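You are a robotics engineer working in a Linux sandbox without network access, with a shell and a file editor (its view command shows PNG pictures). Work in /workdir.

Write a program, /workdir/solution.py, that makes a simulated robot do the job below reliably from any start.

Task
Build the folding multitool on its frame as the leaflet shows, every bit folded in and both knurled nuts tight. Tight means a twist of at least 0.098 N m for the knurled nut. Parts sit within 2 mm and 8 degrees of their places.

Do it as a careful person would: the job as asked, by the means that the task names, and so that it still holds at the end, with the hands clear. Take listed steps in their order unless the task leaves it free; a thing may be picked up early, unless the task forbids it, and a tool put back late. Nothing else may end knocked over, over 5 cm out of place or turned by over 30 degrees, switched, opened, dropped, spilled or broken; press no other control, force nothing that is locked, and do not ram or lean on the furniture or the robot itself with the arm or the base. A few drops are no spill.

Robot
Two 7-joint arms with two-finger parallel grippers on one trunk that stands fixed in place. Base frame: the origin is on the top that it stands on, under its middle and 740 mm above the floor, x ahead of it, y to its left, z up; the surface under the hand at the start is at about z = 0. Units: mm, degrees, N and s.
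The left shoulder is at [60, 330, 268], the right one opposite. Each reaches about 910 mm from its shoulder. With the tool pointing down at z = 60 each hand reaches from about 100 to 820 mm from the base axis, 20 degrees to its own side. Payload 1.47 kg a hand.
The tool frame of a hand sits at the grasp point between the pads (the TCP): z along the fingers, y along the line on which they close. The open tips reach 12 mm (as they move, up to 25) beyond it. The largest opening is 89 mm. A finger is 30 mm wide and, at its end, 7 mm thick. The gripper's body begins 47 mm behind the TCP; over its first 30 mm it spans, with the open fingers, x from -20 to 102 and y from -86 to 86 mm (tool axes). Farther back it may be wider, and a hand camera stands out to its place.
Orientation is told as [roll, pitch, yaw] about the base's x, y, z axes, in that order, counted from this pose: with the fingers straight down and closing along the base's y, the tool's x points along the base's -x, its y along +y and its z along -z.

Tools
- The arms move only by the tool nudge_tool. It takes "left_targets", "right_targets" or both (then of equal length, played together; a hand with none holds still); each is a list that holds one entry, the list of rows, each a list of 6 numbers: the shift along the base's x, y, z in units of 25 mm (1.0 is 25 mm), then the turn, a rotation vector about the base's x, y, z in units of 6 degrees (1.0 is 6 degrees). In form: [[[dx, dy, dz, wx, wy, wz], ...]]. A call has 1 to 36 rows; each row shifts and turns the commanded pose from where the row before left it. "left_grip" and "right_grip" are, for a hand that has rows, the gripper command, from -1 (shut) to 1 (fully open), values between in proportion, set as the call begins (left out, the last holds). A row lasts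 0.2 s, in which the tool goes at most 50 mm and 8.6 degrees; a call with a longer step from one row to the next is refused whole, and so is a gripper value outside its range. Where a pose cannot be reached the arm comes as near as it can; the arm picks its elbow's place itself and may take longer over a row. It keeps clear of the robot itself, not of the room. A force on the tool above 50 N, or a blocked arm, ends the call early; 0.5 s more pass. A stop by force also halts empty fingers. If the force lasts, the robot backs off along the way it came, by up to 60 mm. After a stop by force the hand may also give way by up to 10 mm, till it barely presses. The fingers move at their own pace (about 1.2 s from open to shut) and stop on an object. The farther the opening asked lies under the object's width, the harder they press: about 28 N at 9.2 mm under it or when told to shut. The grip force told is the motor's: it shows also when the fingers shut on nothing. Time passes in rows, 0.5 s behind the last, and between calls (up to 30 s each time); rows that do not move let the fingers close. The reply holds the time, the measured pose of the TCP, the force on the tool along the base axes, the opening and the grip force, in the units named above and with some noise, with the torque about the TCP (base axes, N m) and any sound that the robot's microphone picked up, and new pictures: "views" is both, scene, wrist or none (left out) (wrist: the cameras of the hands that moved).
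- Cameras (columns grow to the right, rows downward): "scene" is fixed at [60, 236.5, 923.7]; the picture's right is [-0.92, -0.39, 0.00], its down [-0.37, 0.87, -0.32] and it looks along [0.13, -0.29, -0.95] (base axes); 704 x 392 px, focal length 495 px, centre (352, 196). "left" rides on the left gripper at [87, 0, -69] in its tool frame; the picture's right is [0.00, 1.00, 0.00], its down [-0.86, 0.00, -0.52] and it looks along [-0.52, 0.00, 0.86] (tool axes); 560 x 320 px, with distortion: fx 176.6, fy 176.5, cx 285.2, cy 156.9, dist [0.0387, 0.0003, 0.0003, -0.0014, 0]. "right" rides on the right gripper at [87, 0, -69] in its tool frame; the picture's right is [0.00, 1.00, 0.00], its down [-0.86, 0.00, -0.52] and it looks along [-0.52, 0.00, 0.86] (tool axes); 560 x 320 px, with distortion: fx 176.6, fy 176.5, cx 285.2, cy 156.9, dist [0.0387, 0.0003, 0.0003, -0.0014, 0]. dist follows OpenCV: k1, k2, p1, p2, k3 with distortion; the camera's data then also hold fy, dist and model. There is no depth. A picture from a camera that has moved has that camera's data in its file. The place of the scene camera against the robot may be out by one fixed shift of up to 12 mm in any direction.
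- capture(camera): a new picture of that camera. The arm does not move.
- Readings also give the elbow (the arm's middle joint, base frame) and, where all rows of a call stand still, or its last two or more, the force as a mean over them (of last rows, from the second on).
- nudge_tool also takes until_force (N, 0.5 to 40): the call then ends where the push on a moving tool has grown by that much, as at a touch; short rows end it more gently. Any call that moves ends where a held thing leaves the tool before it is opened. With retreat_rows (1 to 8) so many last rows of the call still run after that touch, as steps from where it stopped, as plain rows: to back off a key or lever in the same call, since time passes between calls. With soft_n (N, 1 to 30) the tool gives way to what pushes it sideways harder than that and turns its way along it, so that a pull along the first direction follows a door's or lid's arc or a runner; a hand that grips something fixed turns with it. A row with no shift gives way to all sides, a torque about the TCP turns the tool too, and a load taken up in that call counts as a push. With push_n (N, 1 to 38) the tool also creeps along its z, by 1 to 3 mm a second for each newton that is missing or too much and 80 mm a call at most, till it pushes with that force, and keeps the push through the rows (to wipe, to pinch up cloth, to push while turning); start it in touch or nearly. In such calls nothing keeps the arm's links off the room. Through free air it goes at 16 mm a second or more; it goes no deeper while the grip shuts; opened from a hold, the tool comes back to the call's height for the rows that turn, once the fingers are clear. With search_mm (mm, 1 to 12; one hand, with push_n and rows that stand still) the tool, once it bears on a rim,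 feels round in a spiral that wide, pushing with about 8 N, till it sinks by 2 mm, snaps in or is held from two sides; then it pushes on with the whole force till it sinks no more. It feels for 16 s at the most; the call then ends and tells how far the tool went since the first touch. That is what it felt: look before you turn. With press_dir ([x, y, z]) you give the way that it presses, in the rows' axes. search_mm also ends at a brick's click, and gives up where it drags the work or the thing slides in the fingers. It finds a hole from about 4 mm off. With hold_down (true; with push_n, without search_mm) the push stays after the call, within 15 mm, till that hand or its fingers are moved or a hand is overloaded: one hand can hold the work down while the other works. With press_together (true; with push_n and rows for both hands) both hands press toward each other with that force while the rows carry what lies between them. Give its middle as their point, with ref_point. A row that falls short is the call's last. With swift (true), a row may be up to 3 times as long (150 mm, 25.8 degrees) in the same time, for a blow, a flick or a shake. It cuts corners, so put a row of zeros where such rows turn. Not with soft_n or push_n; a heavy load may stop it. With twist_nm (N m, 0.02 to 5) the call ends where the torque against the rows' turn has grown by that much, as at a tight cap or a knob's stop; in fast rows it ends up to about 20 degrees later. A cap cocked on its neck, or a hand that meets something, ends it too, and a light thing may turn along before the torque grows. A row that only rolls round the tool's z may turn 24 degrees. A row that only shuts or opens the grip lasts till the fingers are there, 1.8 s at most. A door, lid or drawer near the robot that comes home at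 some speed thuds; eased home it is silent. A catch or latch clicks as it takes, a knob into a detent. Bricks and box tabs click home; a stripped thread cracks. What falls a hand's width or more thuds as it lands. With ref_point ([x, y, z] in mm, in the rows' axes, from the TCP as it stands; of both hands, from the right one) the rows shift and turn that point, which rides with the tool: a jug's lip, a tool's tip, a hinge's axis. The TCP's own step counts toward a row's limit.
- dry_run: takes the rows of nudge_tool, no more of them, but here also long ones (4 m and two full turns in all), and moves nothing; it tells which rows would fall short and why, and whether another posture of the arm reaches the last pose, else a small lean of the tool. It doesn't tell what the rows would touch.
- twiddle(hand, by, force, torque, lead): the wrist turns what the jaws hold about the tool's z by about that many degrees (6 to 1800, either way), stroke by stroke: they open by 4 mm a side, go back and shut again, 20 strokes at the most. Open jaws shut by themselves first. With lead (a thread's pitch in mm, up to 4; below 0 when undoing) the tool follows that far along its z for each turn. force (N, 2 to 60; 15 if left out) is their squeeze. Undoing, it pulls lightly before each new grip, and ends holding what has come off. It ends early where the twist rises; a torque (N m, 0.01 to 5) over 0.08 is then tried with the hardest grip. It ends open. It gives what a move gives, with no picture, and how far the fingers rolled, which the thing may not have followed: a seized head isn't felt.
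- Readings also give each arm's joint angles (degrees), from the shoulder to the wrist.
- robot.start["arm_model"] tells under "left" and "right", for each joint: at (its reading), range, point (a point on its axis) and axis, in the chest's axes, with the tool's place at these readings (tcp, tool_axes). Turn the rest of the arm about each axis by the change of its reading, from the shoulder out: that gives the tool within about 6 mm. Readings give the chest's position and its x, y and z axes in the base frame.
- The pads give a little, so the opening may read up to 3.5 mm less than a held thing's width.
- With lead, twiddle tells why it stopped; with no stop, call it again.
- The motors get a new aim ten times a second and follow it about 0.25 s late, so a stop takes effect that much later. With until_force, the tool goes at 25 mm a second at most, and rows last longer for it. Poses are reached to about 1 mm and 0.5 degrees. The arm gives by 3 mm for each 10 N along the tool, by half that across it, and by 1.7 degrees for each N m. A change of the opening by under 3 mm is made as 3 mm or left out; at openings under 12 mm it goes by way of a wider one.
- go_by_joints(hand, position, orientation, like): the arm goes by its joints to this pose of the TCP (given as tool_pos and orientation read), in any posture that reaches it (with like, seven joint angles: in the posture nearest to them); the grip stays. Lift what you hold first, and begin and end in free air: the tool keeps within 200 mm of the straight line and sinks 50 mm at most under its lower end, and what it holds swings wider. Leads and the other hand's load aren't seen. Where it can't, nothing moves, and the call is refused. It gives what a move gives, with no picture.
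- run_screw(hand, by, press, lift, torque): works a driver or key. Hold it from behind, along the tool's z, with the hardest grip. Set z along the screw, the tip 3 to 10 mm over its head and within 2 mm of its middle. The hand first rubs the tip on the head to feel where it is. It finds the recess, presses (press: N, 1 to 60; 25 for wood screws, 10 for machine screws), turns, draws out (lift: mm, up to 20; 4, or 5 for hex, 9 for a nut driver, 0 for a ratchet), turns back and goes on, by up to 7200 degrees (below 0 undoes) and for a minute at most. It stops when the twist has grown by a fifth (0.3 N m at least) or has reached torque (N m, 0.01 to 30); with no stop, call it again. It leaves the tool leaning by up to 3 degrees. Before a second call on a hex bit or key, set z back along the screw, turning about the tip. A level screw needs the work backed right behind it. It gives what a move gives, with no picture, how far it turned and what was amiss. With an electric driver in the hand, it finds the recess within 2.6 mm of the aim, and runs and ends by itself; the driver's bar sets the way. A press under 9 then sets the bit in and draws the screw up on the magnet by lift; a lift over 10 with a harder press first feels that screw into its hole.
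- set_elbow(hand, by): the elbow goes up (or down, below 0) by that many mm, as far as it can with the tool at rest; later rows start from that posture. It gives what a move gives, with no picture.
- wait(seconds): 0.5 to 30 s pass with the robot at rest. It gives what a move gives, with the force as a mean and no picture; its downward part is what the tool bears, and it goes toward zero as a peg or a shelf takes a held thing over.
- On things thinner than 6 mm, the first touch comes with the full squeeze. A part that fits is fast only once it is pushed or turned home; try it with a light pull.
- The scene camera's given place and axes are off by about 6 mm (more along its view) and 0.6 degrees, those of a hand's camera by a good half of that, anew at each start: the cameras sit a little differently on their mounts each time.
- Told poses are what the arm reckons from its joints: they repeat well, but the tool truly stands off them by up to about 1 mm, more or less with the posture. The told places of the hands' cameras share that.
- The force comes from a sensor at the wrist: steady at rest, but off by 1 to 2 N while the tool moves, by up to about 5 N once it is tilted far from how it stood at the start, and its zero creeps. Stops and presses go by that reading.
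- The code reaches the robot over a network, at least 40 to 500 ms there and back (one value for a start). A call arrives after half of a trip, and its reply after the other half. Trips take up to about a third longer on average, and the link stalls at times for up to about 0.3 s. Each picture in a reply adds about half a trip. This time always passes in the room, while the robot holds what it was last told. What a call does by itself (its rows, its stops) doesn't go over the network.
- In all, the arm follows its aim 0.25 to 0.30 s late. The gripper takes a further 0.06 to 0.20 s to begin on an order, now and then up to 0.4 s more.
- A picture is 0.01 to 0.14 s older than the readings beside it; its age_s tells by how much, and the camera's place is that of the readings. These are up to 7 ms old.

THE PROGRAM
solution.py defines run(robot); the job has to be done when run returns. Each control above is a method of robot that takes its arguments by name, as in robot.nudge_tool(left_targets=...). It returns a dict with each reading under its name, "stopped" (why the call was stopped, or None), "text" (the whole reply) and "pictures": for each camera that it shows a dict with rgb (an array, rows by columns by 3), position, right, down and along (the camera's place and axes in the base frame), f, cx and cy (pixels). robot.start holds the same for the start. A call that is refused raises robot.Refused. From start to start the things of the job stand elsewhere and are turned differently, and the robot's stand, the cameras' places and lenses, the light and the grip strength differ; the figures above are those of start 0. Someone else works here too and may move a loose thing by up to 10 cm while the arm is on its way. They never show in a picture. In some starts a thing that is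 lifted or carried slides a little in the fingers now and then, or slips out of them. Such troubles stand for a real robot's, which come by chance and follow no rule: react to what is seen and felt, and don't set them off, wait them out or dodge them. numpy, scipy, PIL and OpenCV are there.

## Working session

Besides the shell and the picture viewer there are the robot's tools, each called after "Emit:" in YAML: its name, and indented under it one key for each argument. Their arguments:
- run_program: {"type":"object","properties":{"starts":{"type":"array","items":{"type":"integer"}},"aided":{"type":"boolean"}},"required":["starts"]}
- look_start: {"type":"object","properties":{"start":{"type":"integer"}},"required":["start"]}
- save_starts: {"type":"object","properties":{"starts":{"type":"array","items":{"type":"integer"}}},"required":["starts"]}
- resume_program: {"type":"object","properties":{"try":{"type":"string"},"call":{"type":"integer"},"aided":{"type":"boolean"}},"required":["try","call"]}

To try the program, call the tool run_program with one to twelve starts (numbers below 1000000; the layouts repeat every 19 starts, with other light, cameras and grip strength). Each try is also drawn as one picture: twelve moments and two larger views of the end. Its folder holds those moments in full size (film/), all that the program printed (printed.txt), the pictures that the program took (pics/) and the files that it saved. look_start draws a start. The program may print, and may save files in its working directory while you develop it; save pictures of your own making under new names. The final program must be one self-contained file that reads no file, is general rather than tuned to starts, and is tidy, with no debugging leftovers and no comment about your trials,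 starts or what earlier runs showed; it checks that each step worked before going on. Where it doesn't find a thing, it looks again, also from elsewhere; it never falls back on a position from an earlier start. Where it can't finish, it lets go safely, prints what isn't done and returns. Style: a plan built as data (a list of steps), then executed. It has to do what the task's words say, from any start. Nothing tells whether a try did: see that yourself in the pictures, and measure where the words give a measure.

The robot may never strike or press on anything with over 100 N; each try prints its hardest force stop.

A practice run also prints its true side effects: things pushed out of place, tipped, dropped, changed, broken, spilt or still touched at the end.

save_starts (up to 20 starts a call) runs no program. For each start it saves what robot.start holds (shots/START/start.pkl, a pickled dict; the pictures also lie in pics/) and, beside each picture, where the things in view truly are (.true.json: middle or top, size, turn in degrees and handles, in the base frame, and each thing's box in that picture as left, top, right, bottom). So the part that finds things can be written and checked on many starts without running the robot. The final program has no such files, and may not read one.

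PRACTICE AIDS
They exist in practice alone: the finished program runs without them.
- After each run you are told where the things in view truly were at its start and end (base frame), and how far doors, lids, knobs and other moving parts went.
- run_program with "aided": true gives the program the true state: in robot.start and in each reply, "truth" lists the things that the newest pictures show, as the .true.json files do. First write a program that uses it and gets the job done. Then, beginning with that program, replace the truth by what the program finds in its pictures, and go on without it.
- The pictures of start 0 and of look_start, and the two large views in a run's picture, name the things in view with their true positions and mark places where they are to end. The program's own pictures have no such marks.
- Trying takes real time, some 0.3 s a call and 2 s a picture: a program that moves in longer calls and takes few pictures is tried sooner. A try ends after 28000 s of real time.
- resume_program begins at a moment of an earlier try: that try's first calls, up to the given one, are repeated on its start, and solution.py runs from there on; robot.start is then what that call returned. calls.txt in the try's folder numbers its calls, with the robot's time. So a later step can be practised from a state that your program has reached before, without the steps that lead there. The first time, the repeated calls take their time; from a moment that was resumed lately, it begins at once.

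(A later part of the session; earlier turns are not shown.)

```bash
cd /workdir && cat src/60_job.py
```

```text
# ---------------------------------------------------------------- the skills

LEFT, RIGHT = 1, -1
LAYER = 5.0
SEATED, TIGHT, HARDEST = 0.06, 0.11, 0.16  # a nut's twists in N m; the task asks for 0.098
LEAN_BACK, LEAN_FORWARD = 55.0, -20.0  # how far a hand can lean over its finger tips, away from its camera and toward it

# Where a camera stands (x, y) and which way its hand is turned, to look over the table.
LOOKOUTS = {'right': [(290, 150, -90), (290, -50, -90), (290, -230, -90)], 'left': [(290, 100, 90), (290, 280, 90)]}
SECOND_LOOKOUTS = {'right': [(350, -100, 90), (350, -330, 90), (230, 60, 0), (230, -130, 0)],
                   'left': [(350, 100, -90), (350, 330, -90), (230, 170, 0)]}
# Views of the holder that tell how a camera sits on its hand: turn, height, distance short of the holder.
CALIBRATION_VIEWS = [(0, CLEAR, -37), (0, CLEAR, 55), (0, 130, 90), (90, 130, 50), (90, CLEAR, 0), (180, 130, 90),
                     (180, CLEAR, 55), (180, CLEAR, -37)]

Grasp = namedtuple('Grasp', 'cost hand pose gap width proper')


class Job:
    def __init__(self, robot):
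        self.robot, self.bench = robot, Bench()
        self.hands = [Hand(robot, 'right'), Hand(robot, 'left')]
        self.active = None
        self.nuts = {}  # for each post that has a nut on it: the hand that turns it, and its place

    # ------------------------------------------------------------ getting about

    def route(self, hand, goal, gap):
        """A way to the goal that passes over everything and that the arm can follow, or None."""
        if self.active not in (None, hand):
            self.park(self.active)
        start, end = hand.aloft(hand.aim), hand.aloft(goal)
        nearest = min(CRAMPED, hand.outreach(start), hand.outreach(end)) - 10
        hubs = [[lifted(place, end.origin[2])] for place in ((300, 0), (240, -hand.side * 130), (300, hand.side * 300))]
        for vias in ([], *hubs):
            way = [start, *(Pose(via, pose.spin, pose.lean) for via in vias for pose in (start, end)), end, goal]
            free = all(self.bench.admits(pose, gap) and hand.outreach(pose) > nearest for pose in waypoints(way, 30, 15)[1:])
            if free and hand.reaches(*way):
                return way
        return None

    def travel(self, hand, goal, gap=None):
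        way = self.route(hand, goal, gap or hand.gap)
        if way is None:
            raise Trouble(f'the {hand.name} arm finds no way to {goal.origin.round()}')
        self.active = hand
        hand.sweep(way[:-1], gap)
        hand.move(goal, step=25, gap=gap)

    def park(self, hand):
        rest = Pose((350, hand.side * 400, 170), hand.side * 135)
        self.active = hand
        hand.sweep(self.route(hand, rest, hand.gap) or [hand.aloft(hand.aim), rest])
        self.active = None

    def withdraw(self):
        for hand in reversed(self.hands):
            self.park(hand)

    # ------------------------------------------------------------ looking

    def overlook(self, hand, x, y, yaw):
        self.travel(hand, hand.looking_at((x, y), yaw, 170), None if hand.load else WIDE_OPEN)
        return hand.look()

    def find_holder(self, hand):
        for x, y, yaw in [(290, y, hand.side * 90) for y in -hand.side * np.array([70, 170, -30, 270, -130])]:
            view = self.overlook(hand, x, y, yaw)
            for _, frame in HOLDER.spot(view, lifted((x, y), HOLDER_TOP), 300)[:3]:
                frame = HOLDER.search([frame.turned(angle) for angle in range(-6, 7, 2)], disc(9, 1.5), [view])
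                frame = HOLDER.fit(frame, [view], (0, 1, 2, 5))
                corners = view.project(frame.outer(lattice((-60, 60), (-20, 20))))
                if HOLDER.merit(frame, [view])[0] > 0.5 and view.shows(corners).all():
                    self.bench.holder = Frame.level(lifted(frame.origin, HOLDER_TOP), frame.yaw % 180)
                    return
        raise Trouble('the frame and its holder are not to be seen')

    def calibrate_camera(self, hand):
        holder, views = self.bench.holder, []
        for angle, z, back in CALIBRATION_VIEWS:
            yaw = holder.yaw + (0 if hand.side > 0 else 180) + hand.side * angle
            self.travel(hand, hand.looking_at(holder.origin, yaw, z, back), WIDE_OPEN)
            views.append(hand.look())
        mount, holder = calibrate(views, holder)
        if np.sort([HOLDER.merit(holder, [view])[0] for view in views])[1] < 0.45:
            raise Trouble(f'the views of the {hand.name} camera do not agree')
        hand.mount, self.bench.holder = mount, holder

    def survey(self, lookouts, kinds):
        hands = sorted(self.hands, key=lambda hand: hand is not self.active)
        self.bench.take_stock([self.overlook(hand, *place) for hand in hands for place in lookouts[hand.name]], kinds)

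    def get_bearings(self):
        """Find the holder, learn how the cameras sit and note where the parts lie."""
        views = []
        for hand in self.hands:
            hand.mount, hand.board_colour = np.zeros(6), None
            self.find_holder(hand)
            self.calibrate_camera(hand)
            views += [self.overlook(hand, *place) for place in LOOKOUTS[hand.name]]
        self.bench.take_stock(views, KINDS.values())

    def find(self, kind):
        """The loose thing to try next for a part of this kind, looking again and from elsewhere if none is known."""
        for lookouts, least in ((LOOKOUTS, 0.4), (SECOND_LOOKOUTS, 0.3), (None, 0.15)):
            things = [thing for thing in self.bench.likely(kind) if thing.score > least]
            if things:
                return min(things, key=lambda thing: apart(thing.frame.origin, self.bench.holder.origin))
            if lookouts:
                self.survey(lookouts, [kind])
        raise Trouble(f'no {kind.name} is to be seen')

    def inspect(self, thing, grasp):
        """Measure a thing and its neighbours from above and from where the hand hovers to take it."""
        hand, place = grasp.hand, thing.frame.origin
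        back = 26 if thing.kind.shape.period else 0
        for angle, more in ((0, 0), (0, 30), (45, 0), (-45, 0), (90, 0), (-90, 0), (135, 0), (-135, 0), (180, 0)):
            above = hand.looking_at(place, grasp.pose.spin + angle, CLEAR, back + more)
            if hand.outreach(above) > min(CRAMPED, hand.outreach(grasp.pose)) and self.route(hand, above, grasp.gap):
                break
        hover = grasp.pose if grasp.pose.tilt < 30 else Pose(place, grasp.pose.spin)
        views = []
        for pose in (above, hover.raised(CLEAR)):
            self.travel(hand, pose, grasp.gap)
            views.append(hand.look())
        if not self.bench.measure(thing, views):
            self.bench.loose.remove(thing)
            raise Trouble(f'the {thing.kind.name} is not where it was seen')
        for kind in KINDS.values():
            for other in self.bench.likely(kind):
                if other is not thing and other.score < 1 and apart(other.body(), place).min() < 32:
                    self.bench.measure(other, views)

    # ------------------------------------------------------------ picking up and laying down

    def stances(self, thing):
        """Ways to set the fingers: (yaw, pitch, where the thing's waist comes on the pads, extra cost).

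        A thing that has to be turned over is taken at the pads' corner, so that the hand can roll over that corner.
        """
        shape, anyway = thing.shape, self.bench.holder.yaw + np.arange(0, 360, 15)
        if shape.up[2] < 0:
            return [(yaw, *rest) for yaw in anyway for rest in ((LEAN_BACK, (9.7, 0, 3.5), 0), (0, (0, 0, 2.5), 30))]
        yaws = [(thing.frame.yaw + 180, 0), (thing.frame.yaw, 3 * (shape.period == 360))] if shape.period else product(anyway, [0])
        if shape.up[2] == 0:
            return [(yaw, 0, (x, 0, 3.5), 8 * cost + 10 - x) for yaw, cost in yaws for x in (10, 0)]
        depths = (1.9,) if shape is NUT else (shape.waist + 0.5, shape.waist - 1.2)
        return [(yaw, 0, (x, 0, depth), cost + abs(x) / 3 - depth)
                for (yaw, cost), x, depth in product(yaws, (0, -6, 6, -11, 11), depths)]

    def grasps(self, thing, before):
        """All ways to take a thing from above, each with its cost. Near the robot the hand may lean away from it."""
        place, shape = thing.frame.origin, thing.shape
        obstacles = self.bench.obstacles(but=thing)
        obstacles = obstacles[apart(obstacles, place) < 200]
        column = min(COLUMNS, key=lambda column: apart(column, place))
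        hinge = heading(bearing(place - column) + 90)
        leans = (0, 9, 16, 24) if apart(column, place) < 190 else (0,)
        for (x, width), (yaw, pitch, pad, cost), spare, lean in product(thing.kind.holds, self.stances(thing), (11, 6), leans):
            waist, gap = thing.frame.outer([x, 0, -shape.waist]), width + spare
            pose = Pose(waist, yaw, lean * hinge + pitch * heading(yaw + 90))
            pose = pose.shifted(-pose.axes @ pad)
            lift = max(0, self.bench.ground(waist) + 0.8 - pose.outer(hand_hull(gap))[:, 2].min())
            pose = pose.shifted(lift * UP)
            if (lean and pitch) or not self.bench.admits(pose, gap):
                continue
            room = clearance(pose.inner(obstacles), gap, width)
            up = pose.seeing(thing.frame).axes @ shape.up
            proper = x == 0 and up[2] > 0.98 and abs(up[0]) < 0.06 and (shape is not NUT or (pad[0] == 0 and lift < 1))
            cost += 2 * max(0, 4 - room) + 40 * (room < 0.8) + 15 * (x != 0) + 12 / spare + 2 * lift + lean + 6 * (not proper)
            for hand in self.hands:
                spin, distance = hand.spin_for(yaw, pose.origin), hand.outreach(pose)
                kept = before is not None and before.hand is hand and abs(before.pose.spin - spin) < 10
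                if distance > CRAMPED - 30:
                    strain = distance / 100 + 15 * (distance < CRAMPED) + abs(spin - hand.side * 90) / 60 + (hand is not self.active)
                    yield Grasp(cost + strain - 3 * kept, hand, Pose(pose.origin, spin, pose.lean), gap, width, proper)

    def choose_grasp(self, thing, before=None):
        refused = set()
        for grasp in sorted(self.grasps(thing, before), key=lambda grasp: grasp.cost):
            posture = grasp.hand, round(grasp.pose.spin), round(grasp.pose.tilt)
            if posture not in refused and self.route(grasp.hand, grasp.pose, grasp.gap):
                return grasp
            refused.add(posture)
        self.bench.loose.remove(thing)
        raise Trouble(f'the {thing.kind.name} lies out of reach')

    def approach(self, kind):
        """Find a part and hover over it. Gives the thing and the way to take it."""
        thing = self.find(kind)
        grasp = self.choose_grasp(thing)
        for _ in range(3):
            self.inspect(thing, grasp)
            before, grasp = grasp, self.choose_grasp(thing, grasp)
            if grasp.hand is before.hand and abs(grasp.pose.spin - before.pose.spin) < 35:
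                break
        return thing, grasp

    def take(self, thing, grasp):
        hand, pose, name = grasp.hand, grasp.pose, thing.kind.name
        short = pose.inner(thing.body())[:, 2].max() + 5
        self.travel(hand, pose.drawn_back(short), grasp.gap)
        if hand.close_in(pose, short, 0, 5):
            if pose.inner(hand.pose.origin)[2] > 1.5:
                raise Trouble(f'the fingers met something beside the {name}')
            hand.move(hand.aim.shifted(1.0 * UP))
        hand.grip(0)
        if hand.gap < 2:
            raise Trouble(f'the fingers missed the {name}')
        seat = hand.pose.seeing(thing.frame)
        if grasp.proper:
            seat = Frame.level(seat.outer(-thing.shape.waist * UP) * [1, 0, 1] + thing.shape.waist * UP, seat.yaw)
        if hand.move(hand.aim.shifted(3 * UP), step=1.5, touch=6):
            self.bench.loose.remove(thing)
            raise Trouble(f'what was taken for the {name} does not lift')
        hand.load = Thing(thing.kind, seat, shape=thing.shape)
        self.bench.remove(thing)
        hand.rise()

    def pick(self, kind):
        """Take a part so that it sits right for fitting; one that does not is first laid down in the open."""
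        for _ in range(7):
            thing, grasp = self.approach(kind)
            self.take(thing, grasp)
            if grasp.proper and abs(grasp.hand.gap - grasp.width) < 1.8:
                return grasp.hand
            self.lay_down(grasp.hand)
        raise Trouble(f'the {kind.name} does not sit right in the fingers')

    def let_go(self, hand):
        """Open the fingers, a little higher if they have touched, since their tips reach out as they open."""
        if not hand.on_aim:
            hand.move(hand.aim.shifted(1.2 * UP))
        hand.load = None
        hand.grip(min(hand.gap + 8, WIDE_OPEN))
        hand.rise()

    def resting_poses(self, hand):
        """Poses that set the held thing down in the open, turned as far toward the right way up as the hand can lean."""
        held = hand.load
        up = held.frame.axes @ held.shape.up
        askew = np.degrees(np.arctan2(up[0], up[2]))
        pitch = wrap(180 - askew) if abs(askew) > 150 else np.clip(-askew, LEAN_FORWARD, LEAN_BACK)
        body, obstacles = held.body(), self.bench.obstacles()
        for place, angle in product(self.bench.free_places()[:20], (0, 180, 45 * hand.side, -45 * hand.side)):
            yaw = self.bench.holder.yaw + 90 - hand.side * 90 + angle
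            pose = Pose(place, hand.spin_for(yaw, place), pitch * heading(yaw + 90))
            pose = pose.shifted(lifted(place - pose.outer((body.min(0) + body.max(0)) / 2), hand.overhang(pose) + 1.2))
            if clearance(pose.inner(obstacles), hand.gap + 8, 0) > 5:
                yield pose

    def lay_down(self, hand):
        held = hand.load
        pose = next((pose for pose in self.resting_poses(hand) if self.route(hand, pose, hand.gap)), None)
        if pose is None:
            raise Trouble(f'there is no room to lay the {held.kind.name} down')
        self.travel(hand, pose.shifted(8 * UP))
        hand.move(pose, step=1.0, touch=3)
        lying = hand.pose.carrying(held.frame)
        self.bench.loose.append(Thing(held.kind, Frame.level(lifted(lying.origin, BOARD_TOP + held.kind.shape.thick), lying.yaw), 2.0))
        self.let_go(hand)

    # ------------------------------------------------------------ fitting

    def sight_post(self, hand, side, yaw):
        """Look at a post from straight above. Gives its tip and the view."""
        for _ in range(2):
            self.travel(hand, hand.looking_at(self.bench.post(side), yaw))
            view = hand.look()
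            holder = HOLDER.search([self.bench.holder], disc(4, 0.8), [view])
            guess = Frame.level(self.bench.post(side) + holder.origin - self.bench.holder.origin, 0)
            post = POST.fit(POST.search([guess], disc(2, 0.4), [view]), [view], (0, 1))
            if HOLDER.merit(holder, [view])[0] > 0.35:
                if apart(holder.origin, self.bench.holder.origin) > 1.5:
                    self.bench.holder = holder
                return post.origin, view
            self.find_holder(hand)
        raise Trouble('the post is not where it was')

    def check_seat(self, hand, view):
        """See that the held part has not slid in the fingers."""
        held = hand.load
        expected = hand.pose.carrying(held.frame)
        turns = [expected.turned(angle) for angle in (range(-9, 10, 3) if held.shape.period == 360 else [0])]
        near, far = (held.shape.search(turns, np.outer(np.arange(-span, span + 0.1, 0.4), hand.pose.axes[:, 0]), [view])
                     for span in (1.2, 8))
        if held.shape.merit(far, [view])[0] > held.shape.merit(near, [view])[0] + 0.1:
            raise Trouble(f'the {held.kind.name} has slid in the fingers')
        seen = held.shape.fit(near, [view], (0, 1, 5) if held.shape.period else (0, 1))
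        if held.shape.period == 360:
            held.frame = held.frame.turned(expected.seeing(seen).yaw)
        return seen

    def aim_at_post(self, hand, side):
        """The pose that has the held part's foot on the tip of its post (side 0: of both), or the empty fingers' tips."""
        held = hand.load

        def hand_yaw(axis):
            if held and held.shape.period == 360:
                return axis + 90 + 90 * side - held.frame.yaw
            return axis + 90 - 90 * hand.side

        tips = []
        for post in [side] if side else [-hand.side, hand.side]:
            tip, view = self.sight_post(hand, post, hand_yaw(self.bench.holder.yaw))
            if held:
                self.check_seat(hand, view)
            tips.append(tip)
        axis = self.bench.holder.yaw if side else bearing((tips[1] - tips[0]) * hand.side)
        pose = Pose(np.mean(tips, 0), hand.spin_for(hand_yaw(axis), tips[0]))
        return pose.shifted(-pose.axes @ held.frame.outer(-held.shape.thick * UP)) if held else pose

    def lower_onto_post(self, hand, side, depth):
        """Lower the held part till it is that far down the post. Gives the pose at the tip and the force in free air."""
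        for _ in range(3):
            pose = self.aim_at_post(hand, side)
            self.travel(hand, pose.drawn_back(6))
            unloaded = hand.sideways_force()
            hand.close_in(pose, 6, -5, 5)
            hand.work_down(pose.origin[2] - depth - 0.5)
            if hand.pose.origin[2] < pose.origin[2] - depth + 0.2:
                return pose, unloaded
            hand.move(hand.aim.shifted(5 * UP), step=2.5)
        raise Trouble(f'the {hand.load.kind.name} does not go onto the post')

    def feel_height(self, hand, pose, gap, lowest):
        """Come down with the finger tips that far apart; gives the height at which they touch."""
        self.travel(hand, pose.at_height(CLEAR), gap)
        hand.close_in(pose.at_height(lowest), CLEAR - lowest, 0, 5)
        height = hand.pose.origin[2]
        hand.rise()
        return height

    def slide_home(self, hand, z, unloaded):
        """Slide the held part down its post and let go of it just short of the height z of the finger tips."""
        hand.work_down(z + 5, 1.6)
        hand.work_down(z + 1.2)
        if hand.pose.origin[2] > z + 3:
            raise Trouble(f'the {hand.load.kind.name} jams on the post')
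        if hand.pose.origin[2] < z + 0.7 or not hand.on_aim:
            hand.move(hand.aim.at_height(z + 1.4))
        hand.ease(unloaded)
        self.let_go(hand)

    def thread(self, name, side, level):
        """Put a part on its post and slide it down to its level."""
        kind, foot = KINDS[name], HOLDER_TOP + level * LAYER
        hand = self.pick(kind)
        try:
            pose, unloaded = self.lower_onto_post(hand, side, 3)
            self.slide_home(hand, pose.origin[2] + foot - POST_TOP, unloaded)
        except Dropped:
            if apart(hand.pose.origin, self.bench.post(side)) > 15:
                raise
            hand.load = None
            hand.rise()
            top = self.feel_height(hand, self.aim_at_post(hand, side), 8.5, foot + 1)
            if abs(top - foot - kind.shape.thick) > 1.5:
                raise
        self.bench.missing[kind] -= 1
        self.bench.stack_top = foot + kind.shape.thick

    def sight_bit(self, hand, shape, folded):
        """The frame of the topmost bit, which is near the given one if it is folded in."""
        self.travel(hand, hand.looking_at(self.bench.holder.origin, hand.aim.spin, back=30), 25)
        view = hand.look()
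        for turns in (range(-24, 25), range(-180, 180, 2)):
            frames = [folded.turned(angle).moved([0, 0, 0, 0, droop, 0]) for angle in turns for droop in (0, 5)]
            seen = shape.fit(shape.search(frames, disc(1.2, 0.6), [view]), [view])
            if shape.merit(seen, [view])[0] > 0.35:
                return seen
        raise Trouble('the bit is not to be seen on its post')

    def straighten(self, name, side):
        """See that the topmost bit points at the other post; else lift it a little, so that its tip is free, and swing it in."""
        hand, kind = self.active, KINDS[name]
        folded = Frame.level(lifted(self.bench.post(side), self.bench.stack_top), self.bench.holder.yaw + 90 + 90 * side)
        seen = self.sight_bit(hand, kind.shape, folded)
        skew = wrap(seen.yaw - folded.yaw)
        if abs(skew) < 2.8:
            return
        place = lifted(seen.origin, self.bench.stack_top - LAYER + 1.2)
        pose = Pose(place, hand.spin_for(self.bench.holder.yaw + 90 - 90 * hand.side, place) + skew)
        self.travel(hand, pose.at_height(CLEAR), 25)
        unloaded = hand.sideways_force()
        if hand.close_in(pose, CLEAR - place[2], 0, 5):
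            raise Trouble(f'the fingers met something beside the {name}')
        hand.grip(0)
        hand.move(hand.aim.shifted(5 * UP), step=1.0, touch=10)
        hand.move(Pose(hand.aim.origin, hand.aim.spin - skew))
        hand.work_down(place[2] + 0.6)
        hand.ease(unloaded)
        self.let_go(hand)
        if abs(wrap(self.sight_bit(hand, kind.shape, folded).yaw - folded.yaw)) > 2.8:
            raise Trouble(f'the {name} is not folded in')

    def fold_in(self):
        """Square the bits up between the fingers."""
        hand = self.active
        pose = self.aim_at_post(hand, 0).at_height(HOLDER_TOP + 2)
        self.travel(hand, pose.at_height(self.bench.stack_top + 6), 45)
        if hand.move(pose, step=2, touch=5):
            raise Trouble('something lies beside the bits')
        hand.grip(0)
        folded = hand.gap < 8
        self.let_go(hand)
        if not folded:
            raise Trouble('a bit sticks out')

    def start_nut(self, side):
        """Set a nut on a post and give it its first turns."""
        kind = KINDS['nut']
        hand = self.pick(kind)
        post = self.lower_onto_post(hand, side, 0.7)[0].carrying(hand.load.frame).origin
        hand.load = None
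        self.nuts[side] = hand, post
        self.bench.missing[kind] -= 1
        hand.twiddle(540, SEATED)
        self.let_go(hand)

    def turn_nut(self, hand, post, angle, twist):
        """Turn a nut with the finger tips just clear of the plate. Tells whether it resists with that twist."""
        hand.move(Pose(lifted(post, self.bench.stack_top + 2.2 + THREAD_PITCH * angle / 360), hand.aim.spin), step=3)
        return hand.twiddle(angle, twist)

    def tighten(self, side):
        """Run a nut down, turn it as hard as the fingers can, and test its twist and its height."""
        if side not in self.nuts:
            self.start_nut(side)
        hand, post = self.nuts[side]
        pose = Pose(lifted(post, self.bench.stack_top + 4), hand.spin_for(self.bench.holder.yaw + 90 - 90 * hand.side, post))
        self.travel(hand, pose.at_height(CLEAR), 26)
        if hand.close_in(pose, CLEAR - pose.origin[2], 0, 5):
            raise Trouble('the fingers meet something beside the nut')
        tight = False
        for _ in range(6):
            if self.turn_nut(hand, post, 540, SEATED):
                self.turn_nut(hand, post, 90, HARDEST)
                tight = self.turn_nut(hand, post, 45, TIGHT)
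                break
        self.let_go(hand)
        proud = self.feel_height(hand, Pose(post, hand.aim.spin), 0.1, POST_TOP + 1) - self.bench.stack_top - NUT.thick
        if proud < -1.8:
            del self.nuts[side]
            self.bench.missing[KINDS['nut']] += 1
            raise Dropped(KINDS['nut'])
        if not tight or proud > 1.5:
            raise Trouble('the nut does not come tight')

    # ------------------------------------------------------------ mending

    def recover(self, trouble):
        """Leave the working hand empty and clear of everything."""
        hand = self.active
        if hand is None:
            return
        if isinstance(trouble, Dropped):
            hand.load = None
            hand.rise()
            self.survey(LOOKOUTS, [trouble.kind])
        elif hand.load:
            hand.rise()
            self.lay_down(hand)
        else:
            self.let_go(hand)
```

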